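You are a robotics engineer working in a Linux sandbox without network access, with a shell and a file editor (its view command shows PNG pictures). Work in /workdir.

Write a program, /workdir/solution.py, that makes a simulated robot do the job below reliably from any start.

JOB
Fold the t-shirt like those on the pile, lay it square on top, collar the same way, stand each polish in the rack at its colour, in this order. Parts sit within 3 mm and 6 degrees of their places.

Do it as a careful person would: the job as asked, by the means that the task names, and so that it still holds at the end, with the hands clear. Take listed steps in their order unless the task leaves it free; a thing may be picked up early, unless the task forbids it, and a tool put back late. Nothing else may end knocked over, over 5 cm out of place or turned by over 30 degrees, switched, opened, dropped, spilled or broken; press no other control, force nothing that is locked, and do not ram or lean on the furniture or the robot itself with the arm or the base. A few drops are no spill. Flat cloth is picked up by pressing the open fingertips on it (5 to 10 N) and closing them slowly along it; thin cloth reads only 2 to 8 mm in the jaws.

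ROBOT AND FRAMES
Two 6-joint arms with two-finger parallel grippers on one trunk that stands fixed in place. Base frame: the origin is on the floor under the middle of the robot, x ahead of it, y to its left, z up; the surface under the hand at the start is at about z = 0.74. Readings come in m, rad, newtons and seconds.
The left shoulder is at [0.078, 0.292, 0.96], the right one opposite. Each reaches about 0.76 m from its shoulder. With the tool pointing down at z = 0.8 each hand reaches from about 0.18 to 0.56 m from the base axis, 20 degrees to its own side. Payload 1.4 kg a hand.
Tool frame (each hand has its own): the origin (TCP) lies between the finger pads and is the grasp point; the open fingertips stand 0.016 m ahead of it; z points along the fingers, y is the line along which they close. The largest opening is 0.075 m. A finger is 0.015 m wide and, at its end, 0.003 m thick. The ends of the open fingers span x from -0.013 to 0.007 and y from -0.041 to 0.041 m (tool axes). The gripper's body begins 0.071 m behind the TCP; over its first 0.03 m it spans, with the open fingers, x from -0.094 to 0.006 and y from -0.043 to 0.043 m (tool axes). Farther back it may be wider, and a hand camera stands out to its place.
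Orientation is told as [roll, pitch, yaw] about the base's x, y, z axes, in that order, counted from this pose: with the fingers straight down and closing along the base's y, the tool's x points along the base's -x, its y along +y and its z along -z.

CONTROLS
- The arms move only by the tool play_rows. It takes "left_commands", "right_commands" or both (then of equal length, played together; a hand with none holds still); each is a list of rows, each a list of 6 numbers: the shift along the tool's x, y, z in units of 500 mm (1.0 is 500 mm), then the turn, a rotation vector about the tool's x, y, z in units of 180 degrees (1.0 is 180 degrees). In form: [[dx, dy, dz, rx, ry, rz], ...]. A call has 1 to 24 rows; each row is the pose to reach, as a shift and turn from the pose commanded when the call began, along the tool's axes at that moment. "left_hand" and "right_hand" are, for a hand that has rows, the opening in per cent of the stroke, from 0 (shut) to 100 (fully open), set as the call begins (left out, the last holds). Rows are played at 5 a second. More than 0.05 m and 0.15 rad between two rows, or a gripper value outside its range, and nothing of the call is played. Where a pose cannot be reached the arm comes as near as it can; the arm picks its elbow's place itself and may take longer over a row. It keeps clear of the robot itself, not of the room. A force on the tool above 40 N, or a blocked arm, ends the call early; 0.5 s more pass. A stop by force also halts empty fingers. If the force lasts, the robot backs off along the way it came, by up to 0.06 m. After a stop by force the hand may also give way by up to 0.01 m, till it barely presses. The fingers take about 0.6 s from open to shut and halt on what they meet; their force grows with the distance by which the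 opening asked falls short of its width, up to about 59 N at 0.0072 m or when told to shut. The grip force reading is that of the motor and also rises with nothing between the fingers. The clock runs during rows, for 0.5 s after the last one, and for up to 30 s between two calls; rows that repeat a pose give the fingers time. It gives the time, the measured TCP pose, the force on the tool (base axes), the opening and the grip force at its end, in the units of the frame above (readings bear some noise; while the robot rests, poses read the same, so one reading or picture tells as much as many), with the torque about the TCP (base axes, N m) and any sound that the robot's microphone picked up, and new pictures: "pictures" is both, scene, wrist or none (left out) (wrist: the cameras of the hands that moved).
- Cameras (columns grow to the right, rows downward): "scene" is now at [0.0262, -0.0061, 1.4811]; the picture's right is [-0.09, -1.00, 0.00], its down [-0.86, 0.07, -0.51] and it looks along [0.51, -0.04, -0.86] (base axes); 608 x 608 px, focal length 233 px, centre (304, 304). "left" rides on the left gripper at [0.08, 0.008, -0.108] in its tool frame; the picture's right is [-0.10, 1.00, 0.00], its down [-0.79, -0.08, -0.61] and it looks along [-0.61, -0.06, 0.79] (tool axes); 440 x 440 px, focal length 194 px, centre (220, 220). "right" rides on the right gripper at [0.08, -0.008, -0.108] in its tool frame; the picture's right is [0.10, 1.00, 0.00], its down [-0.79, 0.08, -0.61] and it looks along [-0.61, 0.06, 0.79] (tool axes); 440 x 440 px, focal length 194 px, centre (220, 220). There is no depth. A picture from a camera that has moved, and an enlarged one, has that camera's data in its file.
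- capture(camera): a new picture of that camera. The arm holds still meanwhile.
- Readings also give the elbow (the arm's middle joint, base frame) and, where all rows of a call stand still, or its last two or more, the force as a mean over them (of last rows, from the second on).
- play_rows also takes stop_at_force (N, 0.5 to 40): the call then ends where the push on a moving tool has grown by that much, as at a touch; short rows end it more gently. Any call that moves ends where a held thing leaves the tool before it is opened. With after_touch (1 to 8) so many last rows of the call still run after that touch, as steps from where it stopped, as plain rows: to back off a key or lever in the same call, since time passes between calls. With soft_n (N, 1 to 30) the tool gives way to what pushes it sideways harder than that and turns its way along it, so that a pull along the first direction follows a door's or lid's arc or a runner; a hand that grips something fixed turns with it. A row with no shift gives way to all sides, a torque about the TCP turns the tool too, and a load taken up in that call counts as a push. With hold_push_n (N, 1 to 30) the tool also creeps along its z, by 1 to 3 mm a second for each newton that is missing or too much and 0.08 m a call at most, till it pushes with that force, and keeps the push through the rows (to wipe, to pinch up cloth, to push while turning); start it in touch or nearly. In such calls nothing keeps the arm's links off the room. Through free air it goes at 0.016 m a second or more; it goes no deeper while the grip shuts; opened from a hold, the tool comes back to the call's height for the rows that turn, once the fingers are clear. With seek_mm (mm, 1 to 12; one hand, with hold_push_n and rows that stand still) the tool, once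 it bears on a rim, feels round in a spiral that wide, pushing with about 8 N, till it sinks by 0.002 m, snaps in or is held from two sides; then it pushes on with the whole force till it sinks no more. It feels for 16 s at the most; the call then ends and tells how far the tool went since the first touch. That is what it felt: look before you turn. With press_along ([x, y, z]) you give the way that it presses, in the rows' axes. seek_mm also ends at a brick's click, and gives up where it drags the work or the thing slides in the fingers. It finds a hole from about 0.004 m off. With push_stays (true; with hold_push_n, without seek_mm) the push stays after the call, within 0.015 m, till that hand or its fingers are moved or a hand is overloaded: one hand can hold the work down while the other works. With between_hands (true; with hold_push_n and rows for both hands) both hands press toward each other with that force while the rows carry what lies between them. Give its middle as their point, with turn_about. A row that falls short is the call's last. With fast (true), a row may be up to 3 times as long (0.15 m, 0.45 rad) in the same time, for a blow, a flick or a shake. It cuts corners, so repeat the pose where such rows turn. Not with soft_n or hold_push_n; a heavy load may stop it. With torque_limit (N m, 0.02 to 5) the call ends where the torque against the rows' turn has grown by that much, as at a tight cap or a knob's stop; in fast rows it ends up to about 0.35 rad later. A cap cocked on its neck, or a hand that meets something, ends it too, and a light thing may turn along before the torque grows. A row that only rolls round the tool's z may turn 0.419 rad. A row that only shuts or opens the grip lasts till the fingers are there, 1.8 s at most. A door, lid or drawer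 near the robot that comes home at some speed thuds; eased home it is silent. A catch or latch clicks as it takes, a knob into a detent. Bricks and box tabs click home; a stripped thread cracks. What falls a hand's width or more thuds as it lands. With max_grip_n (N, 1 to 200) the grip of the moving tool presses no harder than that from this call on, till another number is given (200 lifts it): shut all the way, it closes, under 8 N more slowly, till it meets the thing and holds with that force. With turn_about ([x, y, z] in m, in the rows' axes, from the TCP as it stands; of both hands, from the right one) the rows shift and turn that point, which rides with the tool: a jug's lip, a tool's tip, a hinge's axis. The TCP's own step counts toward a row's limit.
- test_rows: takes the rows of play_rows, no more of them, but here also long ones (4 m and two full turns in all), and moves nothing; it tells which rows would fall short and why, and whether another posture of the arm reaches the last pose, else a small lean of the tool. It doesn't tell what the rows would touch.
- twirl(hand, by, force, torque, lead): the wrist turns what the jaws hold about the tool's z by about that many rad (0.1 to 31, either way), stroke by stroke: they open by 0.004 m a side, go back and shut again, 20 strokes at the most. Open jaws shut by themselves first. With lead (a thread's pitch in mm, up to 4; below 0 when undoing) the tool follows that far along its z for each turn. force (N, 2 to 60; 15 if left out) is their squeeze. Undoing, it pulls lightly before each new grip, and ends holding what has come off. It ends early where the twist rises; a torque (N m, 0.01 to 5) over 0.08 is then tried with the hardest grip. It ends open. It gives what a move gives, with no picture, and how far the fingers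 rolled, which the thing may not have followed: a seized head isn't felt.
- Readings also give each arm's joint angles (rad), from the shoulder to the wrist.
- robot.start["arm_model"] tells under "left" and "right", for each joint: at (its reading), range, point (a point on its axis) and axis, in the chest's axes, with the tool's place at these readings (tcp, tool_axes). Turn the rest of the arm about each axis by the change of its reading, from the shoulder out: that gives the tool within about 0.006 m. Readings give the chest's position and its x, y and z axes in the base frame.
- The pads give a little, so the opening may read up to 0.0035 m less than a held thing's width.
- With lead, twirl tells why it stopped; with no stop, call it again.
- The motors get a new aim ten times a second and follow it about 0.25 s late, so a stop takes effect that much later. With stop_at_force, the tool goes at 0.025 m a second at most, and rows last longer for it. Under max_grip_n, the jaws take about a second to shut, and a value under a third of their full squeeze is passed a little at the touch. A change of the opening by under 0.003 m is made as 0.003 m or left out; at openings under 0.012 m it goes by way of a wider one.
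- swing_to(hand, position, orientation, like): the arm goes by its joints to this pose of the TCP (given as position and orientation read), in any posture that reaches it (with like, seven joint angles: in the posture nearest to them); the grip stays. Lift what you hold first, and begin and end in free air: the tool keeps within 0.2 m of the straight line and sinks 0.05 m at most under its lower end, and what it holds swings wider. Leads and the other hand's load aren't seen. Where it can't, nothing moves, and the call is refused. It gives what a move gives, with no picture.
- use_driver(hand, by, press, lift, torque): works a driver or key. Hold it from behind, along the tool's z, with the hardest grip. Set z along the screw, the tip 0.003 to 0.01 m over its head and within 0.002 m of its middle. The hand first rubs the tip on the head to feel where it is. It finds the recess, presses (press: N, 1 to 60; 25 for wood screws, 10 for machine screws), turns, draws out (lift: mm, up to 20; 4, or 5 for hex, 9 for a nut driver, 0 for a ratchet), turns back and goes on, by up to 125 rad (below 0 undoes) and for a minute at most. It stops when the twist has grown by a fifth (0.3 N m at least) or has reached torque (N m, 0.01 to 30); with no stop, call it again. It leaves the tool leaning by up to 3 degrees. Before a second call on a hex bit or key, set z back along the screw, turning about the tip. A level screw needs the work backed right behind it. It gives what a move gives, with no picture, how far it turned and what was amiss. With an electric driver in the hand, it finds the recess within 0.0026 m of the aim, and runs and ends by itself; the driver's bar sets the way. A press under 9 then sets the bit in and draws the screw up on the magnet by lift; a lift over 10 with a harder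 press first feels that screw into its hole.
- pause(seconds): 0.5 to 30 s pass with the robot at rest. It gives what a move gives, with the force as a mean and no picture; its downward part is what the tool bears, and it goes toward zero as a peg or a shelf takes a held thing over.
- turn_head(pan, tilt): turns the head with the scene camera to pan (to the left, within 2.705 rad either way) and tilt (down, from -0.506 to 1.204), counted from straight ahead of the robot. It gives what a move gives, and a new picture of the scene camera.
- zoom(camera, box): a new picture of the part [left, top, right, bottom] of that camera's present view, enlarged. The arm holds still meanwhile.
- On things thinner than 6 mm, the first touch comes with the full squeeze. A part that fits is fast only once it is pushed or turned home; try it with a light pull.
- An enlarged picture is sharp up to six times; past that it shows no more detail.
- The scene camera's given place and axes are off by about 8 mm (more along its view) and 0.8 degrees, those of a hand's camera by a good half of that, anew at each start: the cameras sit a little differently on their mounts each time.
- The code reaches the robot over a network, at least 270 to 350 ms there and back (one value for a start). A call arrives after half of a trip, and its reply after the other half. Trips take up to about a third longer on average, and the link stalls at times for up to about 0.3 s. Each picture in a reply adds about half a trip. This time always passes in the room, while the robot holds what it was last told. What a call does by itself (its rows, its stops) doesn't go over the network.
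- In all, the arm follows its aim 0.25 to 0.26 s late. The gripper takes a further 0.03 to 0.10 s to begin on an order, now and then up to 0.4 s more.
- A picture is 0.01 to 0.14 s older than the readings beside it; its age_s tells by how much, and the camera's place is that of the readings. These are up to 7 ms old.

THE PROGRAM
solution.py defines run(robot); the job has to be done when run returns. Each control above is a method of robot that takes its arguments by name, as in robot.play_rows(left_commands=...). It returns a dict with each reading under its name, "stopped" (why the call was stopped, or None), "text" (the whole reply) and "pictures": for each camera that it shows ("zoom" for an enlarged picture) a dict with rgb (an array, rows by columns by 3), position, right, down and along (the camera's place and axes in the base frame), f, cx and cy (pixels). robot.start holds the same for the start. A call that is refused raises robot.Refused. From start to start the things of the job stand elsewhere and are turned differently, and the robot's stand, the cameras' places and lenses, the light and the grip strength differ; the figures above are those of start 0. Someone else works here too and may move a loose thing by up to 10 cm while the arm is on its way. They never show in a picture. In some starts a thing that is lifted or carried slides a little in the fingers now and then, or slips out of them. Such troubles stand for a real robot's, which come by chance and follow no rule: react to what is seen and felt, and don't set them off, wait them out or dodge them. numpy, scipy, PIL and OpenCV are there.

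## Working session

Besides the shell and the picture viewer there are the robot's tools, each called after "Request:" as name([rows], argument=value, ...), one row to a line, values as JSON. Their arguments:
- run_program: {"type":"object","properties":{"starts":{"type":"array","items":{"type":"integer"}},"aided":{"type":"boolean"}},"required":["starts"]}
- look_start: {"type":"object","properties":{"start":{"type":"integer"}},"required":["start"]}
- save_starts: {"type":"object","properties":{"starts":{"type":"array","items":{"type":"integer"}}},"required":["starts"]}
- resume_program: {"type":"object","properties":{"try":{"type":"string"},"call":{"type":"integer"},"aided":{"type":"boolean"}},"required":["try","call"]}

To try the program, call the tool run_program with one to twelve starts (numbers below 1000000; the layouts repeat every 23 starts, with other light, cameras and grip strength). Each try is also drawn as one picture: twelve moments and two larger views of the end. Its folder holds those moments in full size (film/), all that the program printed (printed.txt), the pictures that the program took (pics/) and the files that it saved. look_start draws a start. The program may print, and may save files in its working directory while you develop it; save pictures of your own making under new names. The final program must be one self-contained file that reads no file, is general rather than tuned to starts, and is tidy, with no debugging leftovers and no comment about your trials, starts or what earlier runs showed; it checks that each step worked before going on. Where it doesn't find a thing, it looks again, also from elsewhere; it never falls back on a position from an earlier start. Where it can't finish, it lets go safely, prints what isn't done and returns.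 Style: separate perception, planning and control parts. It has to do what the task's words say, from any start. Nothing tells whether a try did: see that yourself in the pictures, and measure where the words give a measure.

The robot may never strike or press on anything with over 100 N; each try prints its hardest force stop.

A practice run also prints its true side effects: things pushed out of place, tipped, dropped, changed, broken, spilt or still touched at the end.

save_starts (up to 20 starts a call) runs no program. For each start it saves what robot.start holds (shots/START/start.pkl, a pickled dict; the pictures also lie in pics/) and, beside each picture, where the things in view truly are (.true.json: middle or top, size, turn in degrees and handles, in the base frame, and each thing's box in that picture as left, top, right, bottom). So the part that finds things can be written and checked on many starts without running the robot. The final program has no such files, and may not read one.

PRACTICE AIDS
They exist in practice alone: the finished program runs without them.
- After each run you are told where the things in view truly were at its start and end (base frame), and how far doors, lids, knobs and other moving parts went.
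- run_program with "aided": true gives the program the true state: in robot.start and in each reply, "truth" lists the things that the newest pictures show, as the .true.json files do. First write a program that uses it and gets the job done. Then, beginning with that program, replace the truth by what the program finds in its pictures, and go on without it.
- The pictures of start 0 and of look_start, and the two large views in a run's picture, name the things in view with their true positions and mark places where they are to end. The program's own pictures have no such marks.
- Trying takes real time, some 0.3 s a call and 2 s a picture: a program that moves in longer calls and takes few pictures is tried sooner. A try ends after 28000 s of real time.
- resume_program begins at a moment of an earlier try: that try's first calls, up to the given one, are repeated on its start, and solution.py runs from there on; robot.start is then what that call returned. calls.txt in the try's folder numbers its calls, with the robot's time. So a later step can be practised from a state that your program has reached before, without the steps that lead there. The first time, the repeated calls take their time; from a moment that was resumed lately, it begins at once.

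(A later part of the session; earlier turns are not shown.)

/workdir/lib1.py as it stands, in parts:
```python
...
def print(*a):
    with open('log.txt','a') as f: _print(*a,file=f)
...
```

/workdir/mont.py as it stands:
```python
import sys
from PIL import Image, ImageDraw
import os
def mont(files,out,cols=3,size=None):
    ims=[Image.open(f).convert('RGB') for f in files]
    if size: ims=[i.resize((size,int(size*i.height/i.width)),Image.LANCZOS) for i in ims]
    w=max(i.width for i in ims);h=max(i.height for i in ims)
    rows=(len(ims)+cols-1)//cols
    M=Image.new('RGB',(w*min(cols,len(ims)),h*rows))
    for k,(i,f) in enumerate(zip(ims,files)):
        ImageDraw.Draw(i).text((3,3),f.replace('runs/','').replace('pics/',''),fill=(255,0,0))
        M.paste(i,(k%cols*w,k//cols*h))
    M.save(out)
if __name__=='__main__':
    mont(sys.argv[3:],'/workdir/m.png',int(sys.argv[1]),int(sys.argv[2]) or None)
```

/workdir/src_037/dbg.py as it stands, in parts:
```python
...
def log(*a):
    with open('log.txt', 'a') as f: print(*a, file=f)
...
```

View /workdir/m0.png

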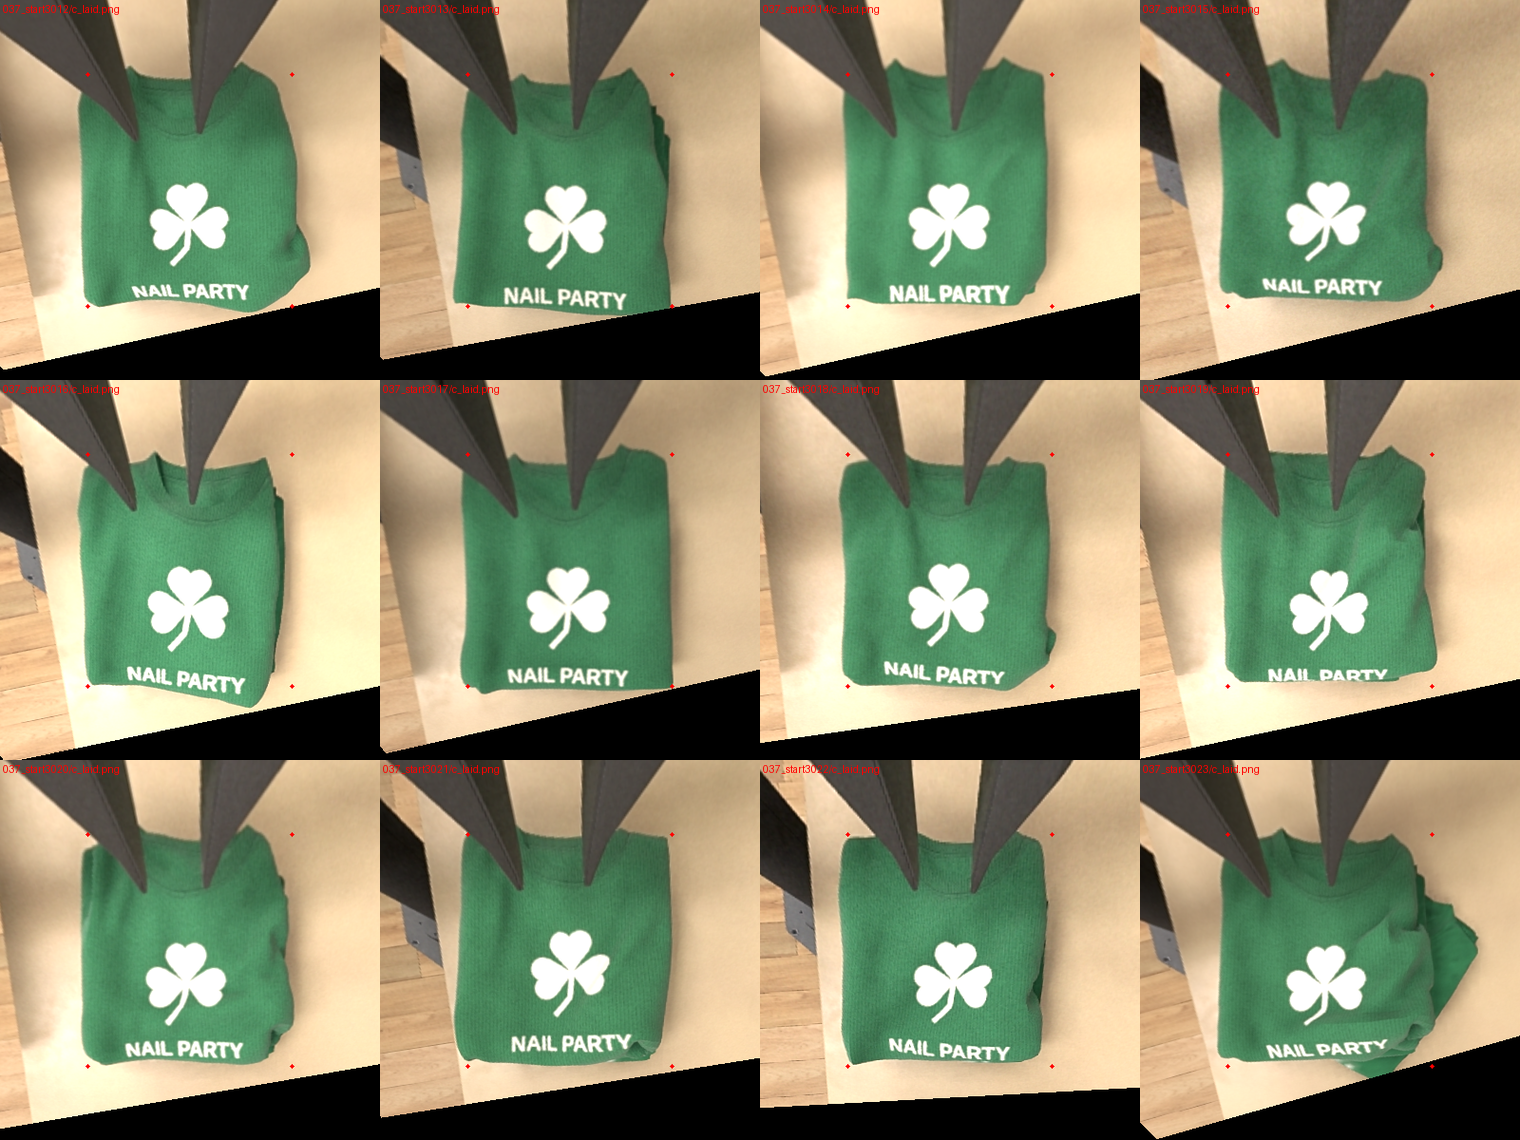

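View /workdir/m.png

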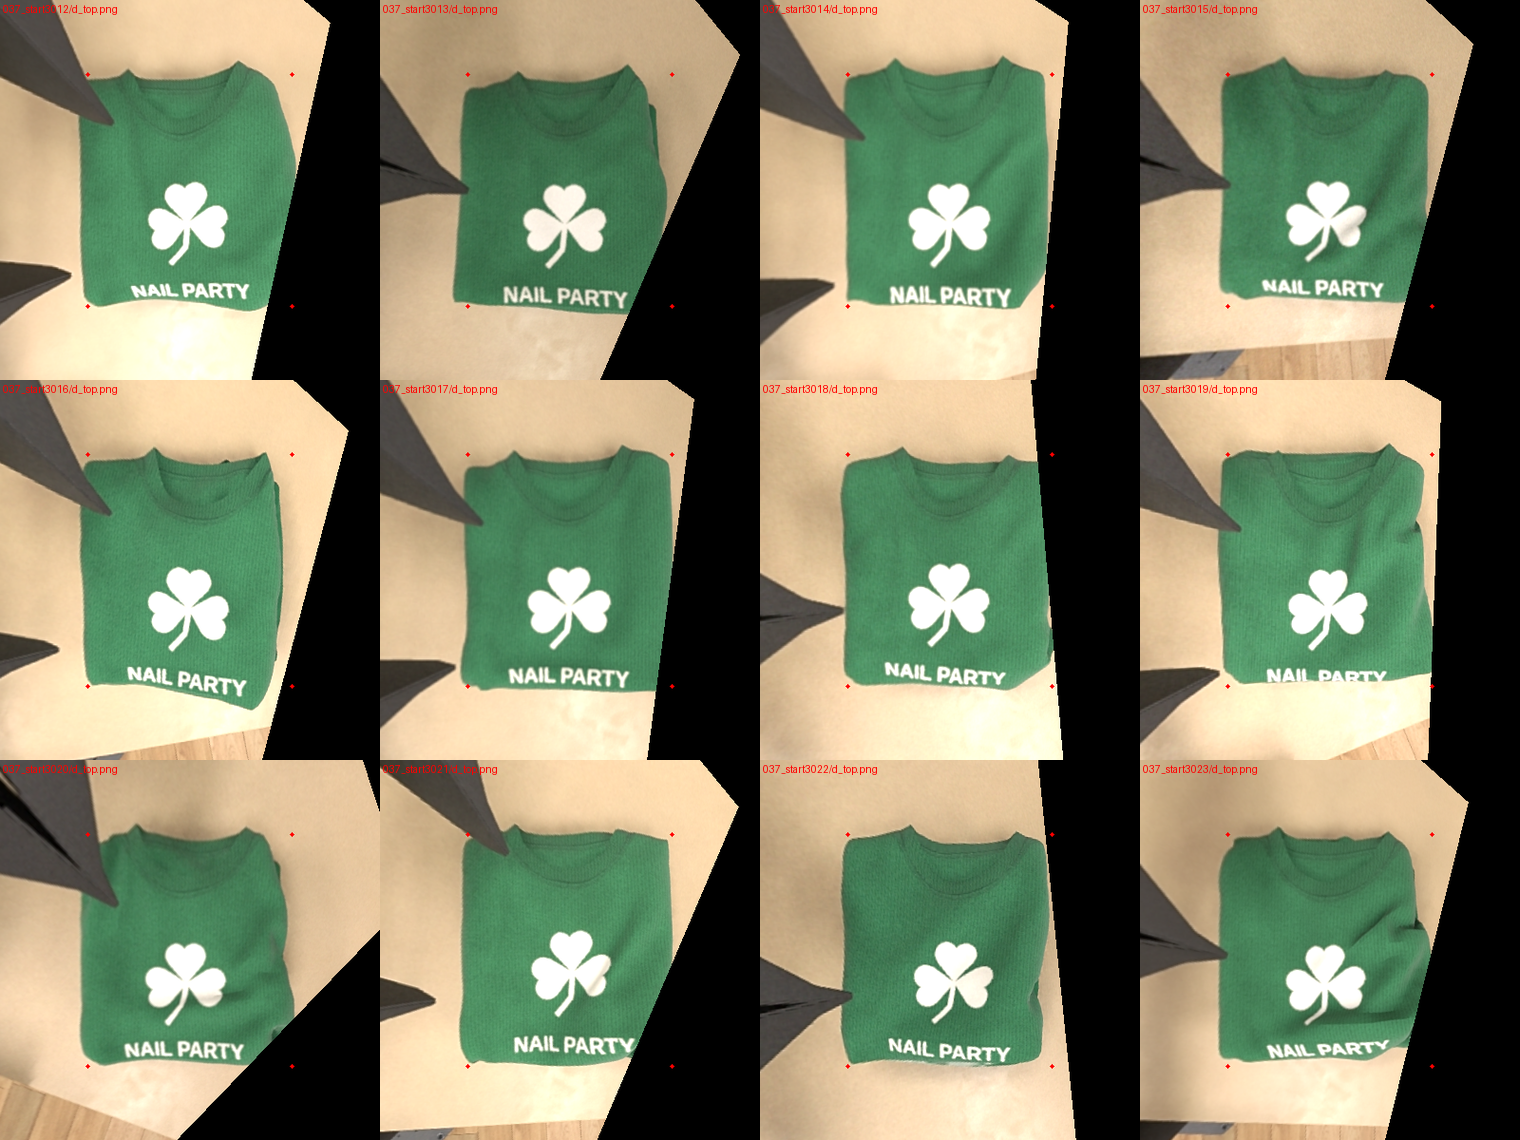

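```bash
cd /workdir && grep -n -E "PILE|PLAN|REACHED|SHORT|HALF|NEAT|SEARCH|TEXT|force|BARE|HANGS" runs/037_start3023/log.txt | cut -c1-220 | head -70; ls runs/037_start3023/pics | grep png | head -60 | tr '\n' ' '
```

```text
53:BARE 0.0
70:HANGS True {'left': 1.6, 'right': 1.59}
81:HALF F(0.5070,-0.0555,72.3) 0.9990816116333008 0.2404687573475555
83:SEARCH F(0.4450,-0.4896,7.7) 0.9668415188789368
87:PILE F(0.4456,-0.4898,8.2) expected F(0.4450,-0.4896,7.7) 0.982507586479187
88:PLAN inf 0.519 0.654 9 87.0 -7 -0.053 [ 0.432  -0.4296 37.6414]
93:SHORT [0.2 1.2 5.3] -1.6
95:SHORT [-4.3  9.5 -9. ] 1.6
97:REACHED 3 6
102:PILE F(0.4455,-0.4662,20.6) expected F(0.4427,-0.4589,22.9) 0.982643187046051
103:PLAN inf 0.506 0.612 9 87.0 -5 -0.055 [ 0.3898 -0.3868 66.3907]
108:SHORT [-0.3  2.4  3.9] -1.9
110:SHORT [-5.4  7.9 -8.8] 0.4
112:SHORT [-9.1  8.3 -8.5] -4.8
114:SHORT [-14.    7.2  -8.3] -8.0
117:REACHED 9 9
122:PILE F(0.3909,-0.4024,66.7) expected F(0.3898,-0.3868,66.4) 0.9826868772506714
123:PLAN 0.165 0.269 0.376 9 -3.0 3 -0.032 [ 0.4057 -0.3481 82.0594]
128:SHORT [-1.9  6.9  0.7] 0.7
130:SHORT [-1.4  7.9 -4.2] 1.1
132:SHORT [-1.  11.7 -3.5] -1.4
135:REACHED 5 5
141:PILE F(0.4089,-0.3397,75.1) expected F(0.4057,-0.3481,82.1) 0.9819594025611877
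144:HALF F(0.5069,-0.0554,72.3) 0.9990642070770264 0.24046788235466424
150:BARE 0.00020016012810248197
165:HANGS True {'left': 3.02, 'right': 3.4}
177:NEAT [-4.  5.] 1.2 [12. 46.]
194:PLAN inf 0.492 0.608 9 180.0 4 0.02 [ 0.3831 -0.4041 54.1644]
199:SHORT [ 0.6 -2.2 -0.4] 1.0
201:SHORT [-7.  -7.7 -6.2] 0.7
203:SHORT [-14.8 -12.5  -8.8] -3.0
206:REACHED 6 6
211:PILE F(0.3939,-0.3963,57.3) expected F(0.3831,-0.4041,54.2) 0.999328076839447
212:PLAN 0.37 0.433 0.549 9 270.0 0 0.06 [ 0.4538 -0.4884  8.5056]
216:SHORT [ 2.3  0.1 -4.8] 3.5
218:SHORT [ 1.5 -3.2 -0.4] 0.6
220:SHORT [ 2.3 -5.2 -0.4] 0.4
222:SHORT [ 0.3 -6.6 -1.2] 0.1
225:REACHED 9 9
230:PILE F(0.4428,-0.4890,1.2) expected F(0.4538,-0.4884,8.5) 0.994986891746521
000_left.png 000_right.png 000_scene.png 002_scene.png 003_zoom.png 006_left.png 008_left.png 011_left.png 013_left.png 016_left.png 021_right.png 023_right.png 026_right.png 029_right.png 031_right.png 034_zoom.png 037_zoom.png 040_left.png 041_zoom.png 048_left.png 049_zoom.png 057_zoom.png 058_zoom.png 062_zoom.png 079_zoom.png 081_zoom.png 084_right.png 095_right.png 109_right.png 123_right.png 126_zoom.png 129_zoom.png 137_zoom.png 145_right.png 163_right.png 175_right.png 178_right.png 180_zoom.png 182_zoom.png 186_left.png 187_zoom.png 192_left.png 193_zoom.png 203_zoom.png 205_left.png 206_zoom.png 212_left.png 213_zoom.png 223_zoom.png 225_left.png 226_zoom.png 231_left.png 232_zoom.png 242_zoom.png 244_left.png 245_zoom.png 251_left.png 252_zoom.png 263_zoom.png 265_left.png 
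```

View /workdir/runs/037_start3023/film.png

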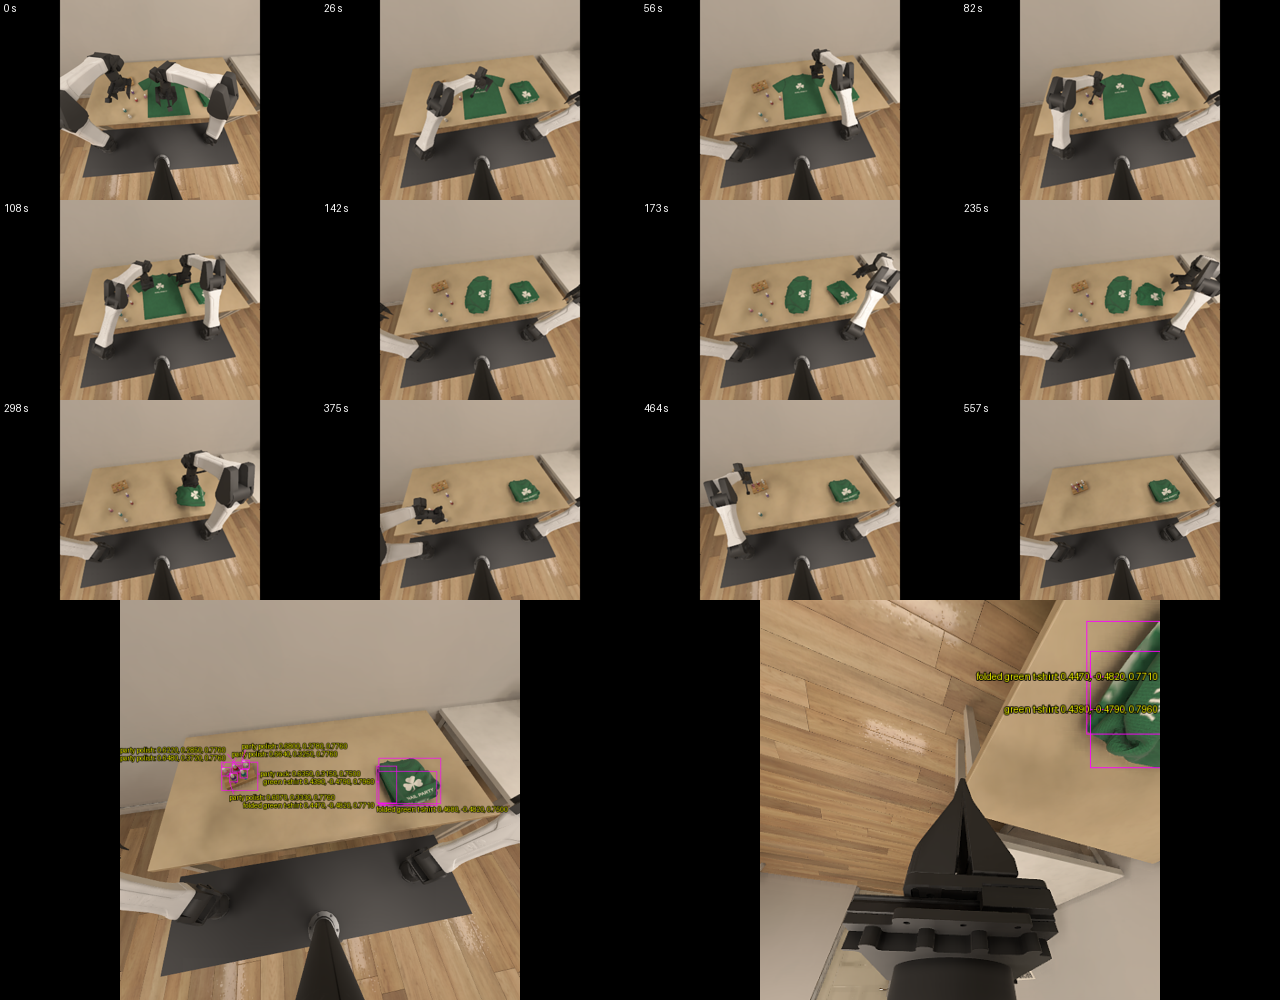

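```bash
cd /workdir && python3 mont.py 3 440 runs/037_start3023/pics/{084_right,095_right,109_right,123_right,145_right,163_right}.png; sed -n 86,142p runs/037_start3023/log.txt | cut -c1-200
```

```text
   rel 
PILE F(0.4456,-0.4898,8.2) expected F(0.4450,-0.4896,7.7) 0.982507586479187
PLAN inf 0.519 0.654 9 87.0 -7 -0.053 [ 0.432  -0.4296 37.6414]
 162.6 go:1320 r24 p [ 0.514 -0.625  0.857] err [0 0 1] rot [0 0 0] F [ 10 -10   1] gap 0.0 40 
 164.9 go:1320 r7 p [ 0.516 -0.629  0.767] err [2 0 3] rot [0 0 0] F [-3  3  1] gap 0.0 41 
 166.3 push:1592 r3 p [ 0.515 -0.63   0.748] err [ 1 -1  3] rot [0 0 0] F [-1  3  4] gap 0.0 40 
 167.7 shove:1351 r2 p [ 0.511 -0.597  0.742] err [ 0 -1 -4] rot [0 0 0] F [ 6 -8 -2] gap 0.0 40 
SHORT [0.2 1.2 5.3] -1.6
 169.8 shove:1351 r6 p [ 0.538 -0.554  0.756] err [ 4 -9  8] rot [-2 -1 -1] F [-10   7   4] gap 0.0 41 
SHORT [-4.3  9.5 -9. ] 1.6
 171.1 push:1596 r2 p [ 0.546 -0.574  0.755] err [1 1 0] rot [0 0 0] F [-3  3 -1] gap 0.0 41 
REACHED 3 6
 173.2 go:1320 r6 p [ 0.545 -0.573  0.862] err [ 0  2 -8] rot [0 1 0] F [ 8 -7 -2] gap 0.0 41 
 178.8 go:1320 r24 p [ 0.419 -0.419  0.932] err [ 2  0 -2] rot [0 0 0] F [1 0 0] gap 0.0 40 
 179.9 view_pile:1574 r1 p [ 0.418 -0.419  0.932] err [ 2  0 -2] rot [0 0 0] F [ 2 -1 -1] gap 0.0 41 
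   rel 
PILE F(0.4455,-0.4662,20.6) expected F(0.4427,-0.4589,22.9) 0.982643187046051
PLAN inf 0.506 0.612 9 87.0 -5 -0.055 [ 0.3898 -0.3868 66.3907]
 189.6 go:1320 r24 p [ 0.543 -0.581  0.855] err [1 2 0] rot [0 0 0] F [-6  7  1] gap 0.0 41 
 191.8 go:1320 r7 p [ 0.543 -0.586  0.767] err [0 0 3] rot [0 0 0] F [-4  4  2] gap 0.0 41 
 193.3 push:1592 r3 p [ 0.543 -0.587  0.748] err [ 0 -1  2] rot [0 0 0] F [-4  5  0] gap 0.0 41 
 194.6 shove:1351 r2 p [ 0.534 -0.557  0.744] err [ 0 -2 -2] rot [0 0 0] F [ 7 -9 -4] gap 0.0 41 
SHORT [-0.3  2.4  3.9] -1.9
 196.6 shove:1351 r6 p [ 0.548 -0.505  0.756] err [ 5 -8  9] rot [-1 -2 -1] F [-7  6  3] gap 0.0 41 
SHORT [-5.4  7.9 -8.8] 0.4
 198.7 shove:1351 r6 p [ 0.545 -0.448  0.756] err [ 9 -8 14] rot [-1 -3 -1] F [-2  0  2] gap 0.0 41 
SHORT [-9.1  8.3 -8.5] -4.8
 200.8 shove:1351 r6 p [ 0.529 -0.393  0.756] err [13 -7 17] rot [ 1 -3 -1] F [ 6 -6  2] gap 0.0 41 
SHORT [-14.    7.2  -8.3] -8.0
 201.8 shove:1360 r1 p [ 0.522 -0.379  0.756] err [12 -5 17] rot [ 1 -3 -1] F [ 2 -3  6] gap 0.0 41 
 203.4 push:1596 r3 p [ 0.544 -0.397  0.758] err [0 3 3] rot [1 0 0] F [-13   8   3] gap 0.0 41 
REACHED 9 9
 205.5 go:1320 r6 p [ 0.544 -0.4    0.866] err [ 0  0 -4] rot [1 0 0] F [ 3 -2 -1] gap 0.0 40 
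 210.1 go:1320 r19 p [ 0.382 -0.372  0.931] err [ 2 -1 -3] rot [0 0 0] F [2 0 0] gap 0.0 41 
 211.2 view_pile:1574 r1 p [ 0.382 -0.372  0.931] err [ 2 -1 -3] rot [0 0 0] F [2 0 0] gap 0.0 41 
   rel 
PILE F(0.3909,-0.4024,66.7) expected F(0.3898,-0.3868,66.4) 0.9826868772506714
PLAN 0.165 0.269 0.376 9 -3.0 3 -0.032 [ 0.4057 -0.3481 82.0594]
 222.0 go:1320 r24 p [ 0.351 -0.52   0.866] err [-1  0  2] rot [0 0 0] F [-6  6 -2] gap 75.0 0 
 225.1 go:1320 r11 p [ 0.349 -0.562  0.767] err [ 1 -1  2] rot [0 0 0] F [-1 -1  2] gap 75.0 0 
 226.5 push:1592 r3 p [ 0.35  -0.563  0.751] err [ 2 -2  5] rot [0 0 0] F [-1  0  2] gap 75.0 0 
 228.0 shove:1351 r3 p [ 0.365 -0.538  0.745] err [ 2 -7 -1] rot [-1  0  0] F [ 2 -3 -1] gap 75.0 0 
SHORT [-1.9  6.9  0.7] 0.7
 229.5 shove:1351 r3 p [ 0.396 -0.51   0.75 ] err [ 1 -8  3] rot [-1 -1 -1] F [-6  4  2] gap 75.0 0 
SHORT [-1.4  7.9 -4.2] 1.1
 230.8 shove:1351 r2 p [ 0.414 -0.492  0.749] err [  1 -12   5] rot [-2 -1 -1] F [-3  0  2] gap 75.0 0 
SHORT [-1.  11.7 -3.5] -1.4
 231.8 shove:1360 r1 p [ 0.419 -0.486  0.747] err [  1 -13   6] rot [-2 -1 -1] F [-5  0  3] gap 75.0 0 
 233.3 push:1596 r3 p [ 0.406 -0.513  0.754] err [0 0 0] rot [0 0 0] F [-4  3  1] gap 75.0 0 
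REACHED 5 5
 235.3 go:1320 r6 p [ 0.406 -0.512  0.865] err [ 0  0 -5] rot [0 1 0] F [ 2 -2 -2] gap 75.0 0 
 241.0 go:1320 r24 p [ 0.397 -0.355  0.924] err [ 2  0 -2] rot [ 0  0 -1] F [-5 -2 -2] gap 75.0 0 
 242.7 go:1320 r4 p [ 0.403 -0.336  0.932] err [ 1  0 -2] rot [0 0 0] F [0 0 0] gap 75.0 0 
 243.8 view_pile:1574 r1 p [ 0.403 -0.336  0.932] err [ 2  0 -2] rot [0 0 0] F [0 1 0] gap 75.0 0 
   rel 
PILE F(0.4089,-0.3397,75.1) expected F(0.4057,-0.3481,82.1) 0.9819594025611877
 249.7 go:1320 l24 p [0.25  0.581 0.929] err [ 0  1 -1] rot [0 0 0] F [ 0  1 -1] gap 27.9 0 
```

View /workdir/m.png

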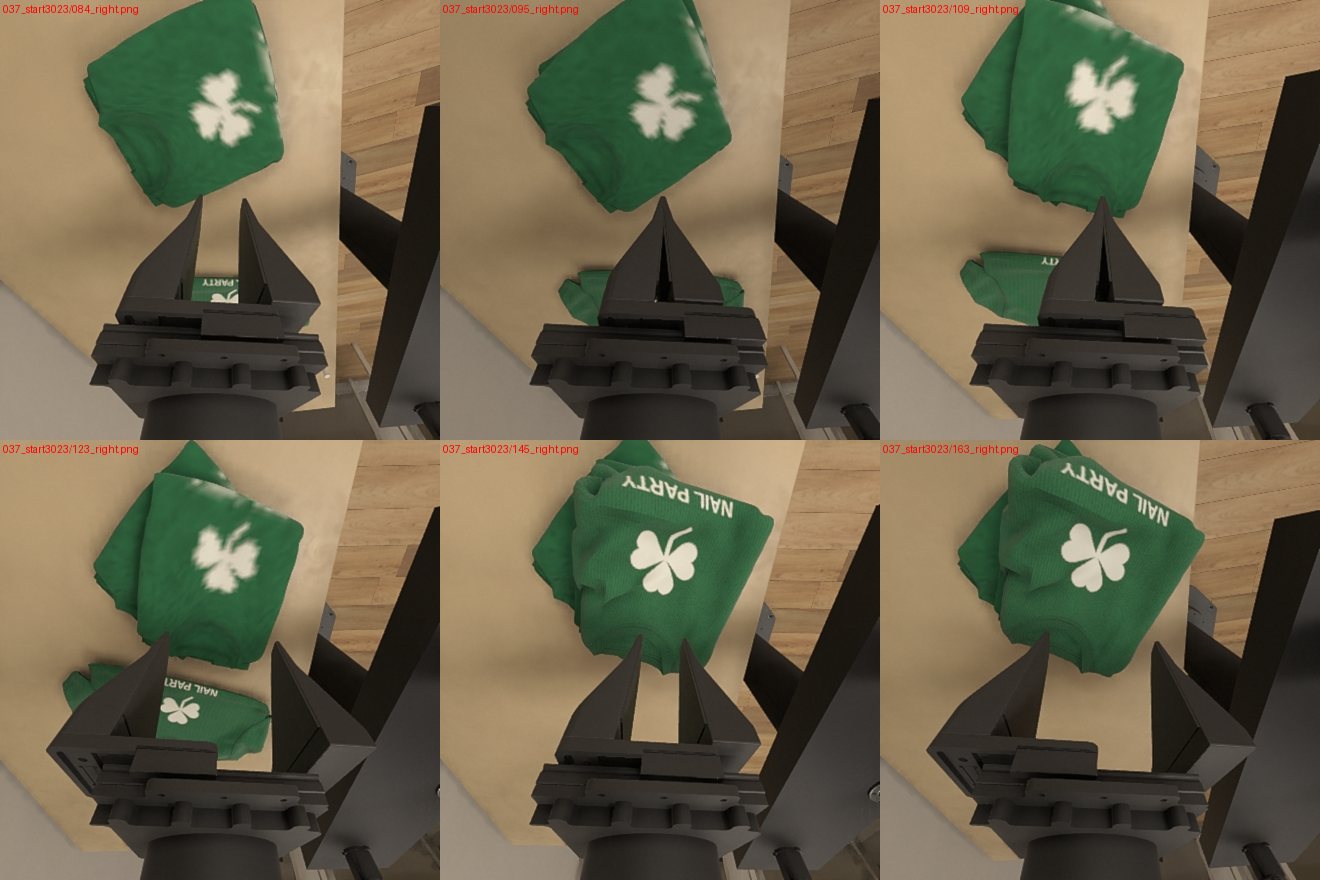

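```bash
cd /workdir && cat > t52.py <<'E'
import glob,re,numpy as np,sys
rows=[]
for d in sorted(glob.glob('runs/03[4678]_start*')+glob.glob('runs/04*_start*')):
    L=open(d+'/log.txt').read().split('\n'); cur=None; loaded=False
    for l in L:
        if l.startswith('NEAT'): loaded=True
        if l.startswith('PLAN'):
            t=l.split('[')[0].split(); cur=dict(d=d[5:],loaded=loaded,side=float(t[-3]),slant=int(t[-2]),off=float(t[-1]),sh=[],z=[],gap=None,lift=[])
        elif cur and l.startswith('SHORT'):
            v=np.array(re.search(r'\[(.*)\]',l)[1].split(),float); cur['sh'].append(v); cur['lift'].append(float(l.split()[-1]))
        elif cur and ' shove:' in l:
            cur['z'].append(float(re.search(r'p \[(.*?)\]',l)[1].split()[2])); cur['gap']=float(re.search(r'gap ([\d.]+)',l)[1])
        elif cur and l.startswith('REACHED'): cur['reached']=l.split()[1:]
        elif cur and l.startswith('PILE'):
            rows.append(cur); cur=None
for r in sorted(rows,key=lambda r:(r['loaded'],r['side'],(r['gap'] or 0)>30,r['off'])):
    if len(sys.argv)>1 and str(int(r['side'])) not in sys.argv[1:]: continue
    print(r['d'],'L' if r['loaded'] else '-',int(r['side']),'o' if (r['gap'] or 0)>30 else 'c',r['slant'],r['off'],'climb',[int(round(-s[2])) for s in r['sh']],'lift',[int(round(x)) for x in r['lift']],'/'.join(r['reached']))
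E
python3 t52.py 87
```

```text
034_start13 - 87 c -10 -0.055 climb [-3, 4, 3] lift [-2, 0, -3] 6/6
034_start16 - 87 c -8 -0.055 climb [-1, 3, 3] lift [-1, -1, -3] 6/6
036_start3003 - 87 c -8 -0.055 climb [0, 2, 1, -1, -2] lift [-2, -2, -3, -3, -2] 10/10
036_start3006 - 87 c -8 -0.055 climb [-2, 5, 4] lift [-1, 0, -3] 6/6
037_start3023 - 87 c -5 -0.055 climb [-4, 9, 8, 8] lift [-2, 0, -5, -8] 9/9
034_start15 - 87 c -6 -0.054 climb [-2, 4, 4, 2] lift [-1, 0, -2, -4] 7/7
036_start3000 - 87 c -6 -0.054 climb [-5, 10] lift [-2, 1] 3/9
036_start3005 - 87 c -6 -0.054 climb [-3, 3, 3, 0] lift [-1, 1, -1, -3] 7/7
036_start3000 - 87 c -7 -0.053 climb [-7, 10] lift [-2, 2] 3/6
037_start3023 - 87 c -7 -0.053 climb [-5, 9] lift [-2, 2] 3/6
034_start6 - 87 c -5 -0.052 climb [-2, 5, 3, 2] lift [-1, 0, -3, -5] 7/7
036_start3000 - 87 c -5 -0.052 climb [-5, 3, -1, -1] lift [-2, 1, 0, 0] 7/7
037_start3019 - 87 c -6 -0.05 climb [5, 3, 2, 1] lift [-1, -4, -6, -6] 7/7
037_start3022 - 87 c 0 -0.046 climb [2, 5, 3, 3] lift [-2, -3, -6, -8] 7/7
034_start5 - 87 c -5 -0.045 climb [-4, 0, 1, 1] lift [-3, 0, 0, -1] 9/9
037_start3014 - 87 c -5 -0.045 climb [-2, 4, 2, -1] lift [-2, 0, -3, -4] 7/7
037_start3018 - 87 c -5 -0.044 climb [-2, 0, 1, -1, -1] lift [-3, -2, -2, -3, -2] 10/10
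037_start3019 - 87 c -5 -0.043 climb [2, 1, 0, 0] lift [-2, -3, -3, -3] 7/7
034_start6 - 87 c -5 -0.042 climb [-3, -1, -1, 0] lift [-2, 0, 1, 1] 7/7
034_start2 - 87 c -5 -0.041 climb [0, 3, 0] lift [-2, -2, -4] 6/6
034_start20 - 87 c -4 -0.041 climb [1, 0, -1, -2, -1] lift [-2, -2, -2, -1, 0] 10/10
034_start22 - 87 c -4 -0.041 climb [0, 4, 2, 1] lift [-2, -2, -4, -5] 7/7
036_start3009 - 87 c -2 -0.041 climb [1, -1, -2] lift [-3, -3, -3] 6/6
036_start3010 - 87 c -4 -0.041 climb [-2, -2, -1, -1, 0] lift [-2, 0, 1, 1, 2] 10/10
037_start3012 - 87 c -5 -0.041 climb [-2, 3, 3, 2] lift [-2, -1, -3, -4] 7/7
037_start3022 - 87 c -4 -0.041 climb [0, 2, 2, 2] lift [-4, -5, -6, -7] 7/7
034_start12 - 87 c -3 -0.04 climb [-4, -2, 0] lift [-2, 1, 2] 6/6
034_start18 - 87 c -4 -0.04 climb [0, 0, -1] lift [-2, -2, -2] 6/6
034_start18 - 87 c -3 -0.04 climb [-1, -1, -2] lift [-2, -2, -1] 5/5
034_start19 - 87 c -2 -0.04 climb [8, 7, 6] lift [-3, -8, -8] 6/6
034_start2 - 87 c -3 -0.04 climb [-1, -1, -1] lift [-2, -2, -1] 6/6
034_start3 - 87 c -1 -0.04 climb [0, 3, 1, 0] lift [-2, -2, -4, -4] 8/8
034_start5 - 87 c -7 -0.04 climb [-2, 4, 2, 1, 0] lift [-1, 0, -3, -4, -5] 10/10
036_start3002 - 87 c -3 -0.04 climb [-3, 0, -1] lift [-2, 0, 0] 6/6
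036_start3008 - 87 c -5 -0.04 climb [-2, 2, 0] lift [-2, -1, -2] 6/6
036_start3008 - 87 c -3 -0.04 climb [-2, -1, -1] lift [-2, -1, 0] 5/5
037_start3015 - 87 c -2 -0.04 climb [-2, -3, 0] lift [-2, -1, 1] 6/6
037_start3016 - 87 c -2 -0.04 climb [1, 2, 1, 0] lift [-2, -3, -4, -5] 7/7
037_start3016 - 87 c -1 -0.04 climb [-1, -2, -1, 0] lift [-2, -2, 0, 0] 7/7
037_start3017 - 87 c -2 -0.04 climb [2, 2, 2, 0] lift [-2, -4, -5, -6] 8/8
037_start3017 - 87 c -2 -0.04 climb [0, 0, -1, -1] lift [-3, -3, -3, -2] 8/8
037_start3021 - 87 c -1 -0.04 climb [-3, 0, 0, 0] lift [-2, -1, -1, -1] 7/7
037_start3012 - 87 c -2 -0.039 climb [-3, -1, 0, 0] lift [-3, -1, 0, 0] 7/7
034_start12 - 87 c -1 -0.038 climb [-5, -2, 1] lift [-2, 1, 2] 5/5
034_start3 - 87 c -2 -0.038 climb [-2, -1, -1, 0] lift [-2, -1, 0, 0] 7/7
037_start3014 - 87 c -6 -0.038 climb [-3, 0, 0, -2] lift [-2, 0, 0, 0] 7/7
037_start3015 - 87 c -5 -0.038 climb [-1, 2, 2, 1] lift [-2, -1, -3, -4] 7/7
037_start3018 - 87 c -10 -0.038 climb [-2, 4, 3, 2, 3] lift [-2, -1, -3, -5, -6] 10/10
036_start3004 - 87 c -6 -0.036 climb [0, 4, 3, 2, 2] lift [-2, -2, -4, -6, -7] 10/10
036_start3007 - 87 c -3 -0.036 climb [-3, 2, 2, 0] lift [-3, -2, -3, -4] 8/8
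037_start3022 - 87 c -6 -0.036 climb [0, 2, 1, 0] lift [-5, -5, -7, -7] 7/7
036_start3007 - 87 c -2 -0.035 climb [-3, 1, 1, 0] lift [-4, -2, -2, -3] 7/7
034_start22 - 87 c -6 -0.034 climb [-1, -1, -1, -1] lift [-2, -1, -1, 0] 7/7
036_start3001 - 87 c -4 -0.034 climb [-3, 6, 9, 6, 7] lift [-4, -2, -5, -8, -8] 10/10
036_start3002 - 87 c -1 -0.033 climb [-4, 0, 0] lift [-2, 1, 1] 5/5
037_start3021 - 87 c -1 -0.031 climb [-5, 3, 1, 1] lift [-4, -1, -3, -4] 8/8
036_start3001 - 87 c -3 -0.03 climb [0, 2, 2, 0, 1] lift [-4, -4, -5, -7, -7] 10/10
037_start3013 - 87 c -8 -0.027 climb [-6, 4, 7, 1] lift [-3, 1, -2, -6] 8/8
034_start19 - 87 c -4 -0.026 climb [7, 6, 6] lift [-2, -6, -8] 6/6
036_start3004 - 87 c -10 -0.025 climb [-2, 1, 0, 0, -1] lift [-4, -2, -3, -3, -3] 10/10
037_start3020 - 87 c -1 -0.023 climb [-2, 1, 3, 3] lift [-4, -3, -3, -5] 9/9
036_start3011 - 87 o -4 -0.025 climb [4, 2, 1, 1] lift [0, -3, -4, -5] 7/7
037_start3013 - 87 o -1 -0.025 climb [-2, 4, 4, 4] lift [-4, -3, -5, -7] 7/7
034_start5 L 87 c -1 -0.035 climb [-2, 3] lift [0, 1] 1/1
037_start3018 L 87 c 7 -0.03 climb [-2, -1, -1] lift [0, 0, 1] 5/5
037_start3018 L 87 c 5 -0.01 climb [-2, -1, -1] lift [-1, 0, 1] 4/4
036_start3004 L 87 c -3 -0.004 climb [-2, -1] lift [-1, 0] 2/2
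034_start13 L 87 o 3 0.04 climb [-1, 0, 0] lift [1, 1, 2] 6/6
034_start16 L 87 o 1 0.04 climb [-1, 1] lift [0, 0] 3/3
```

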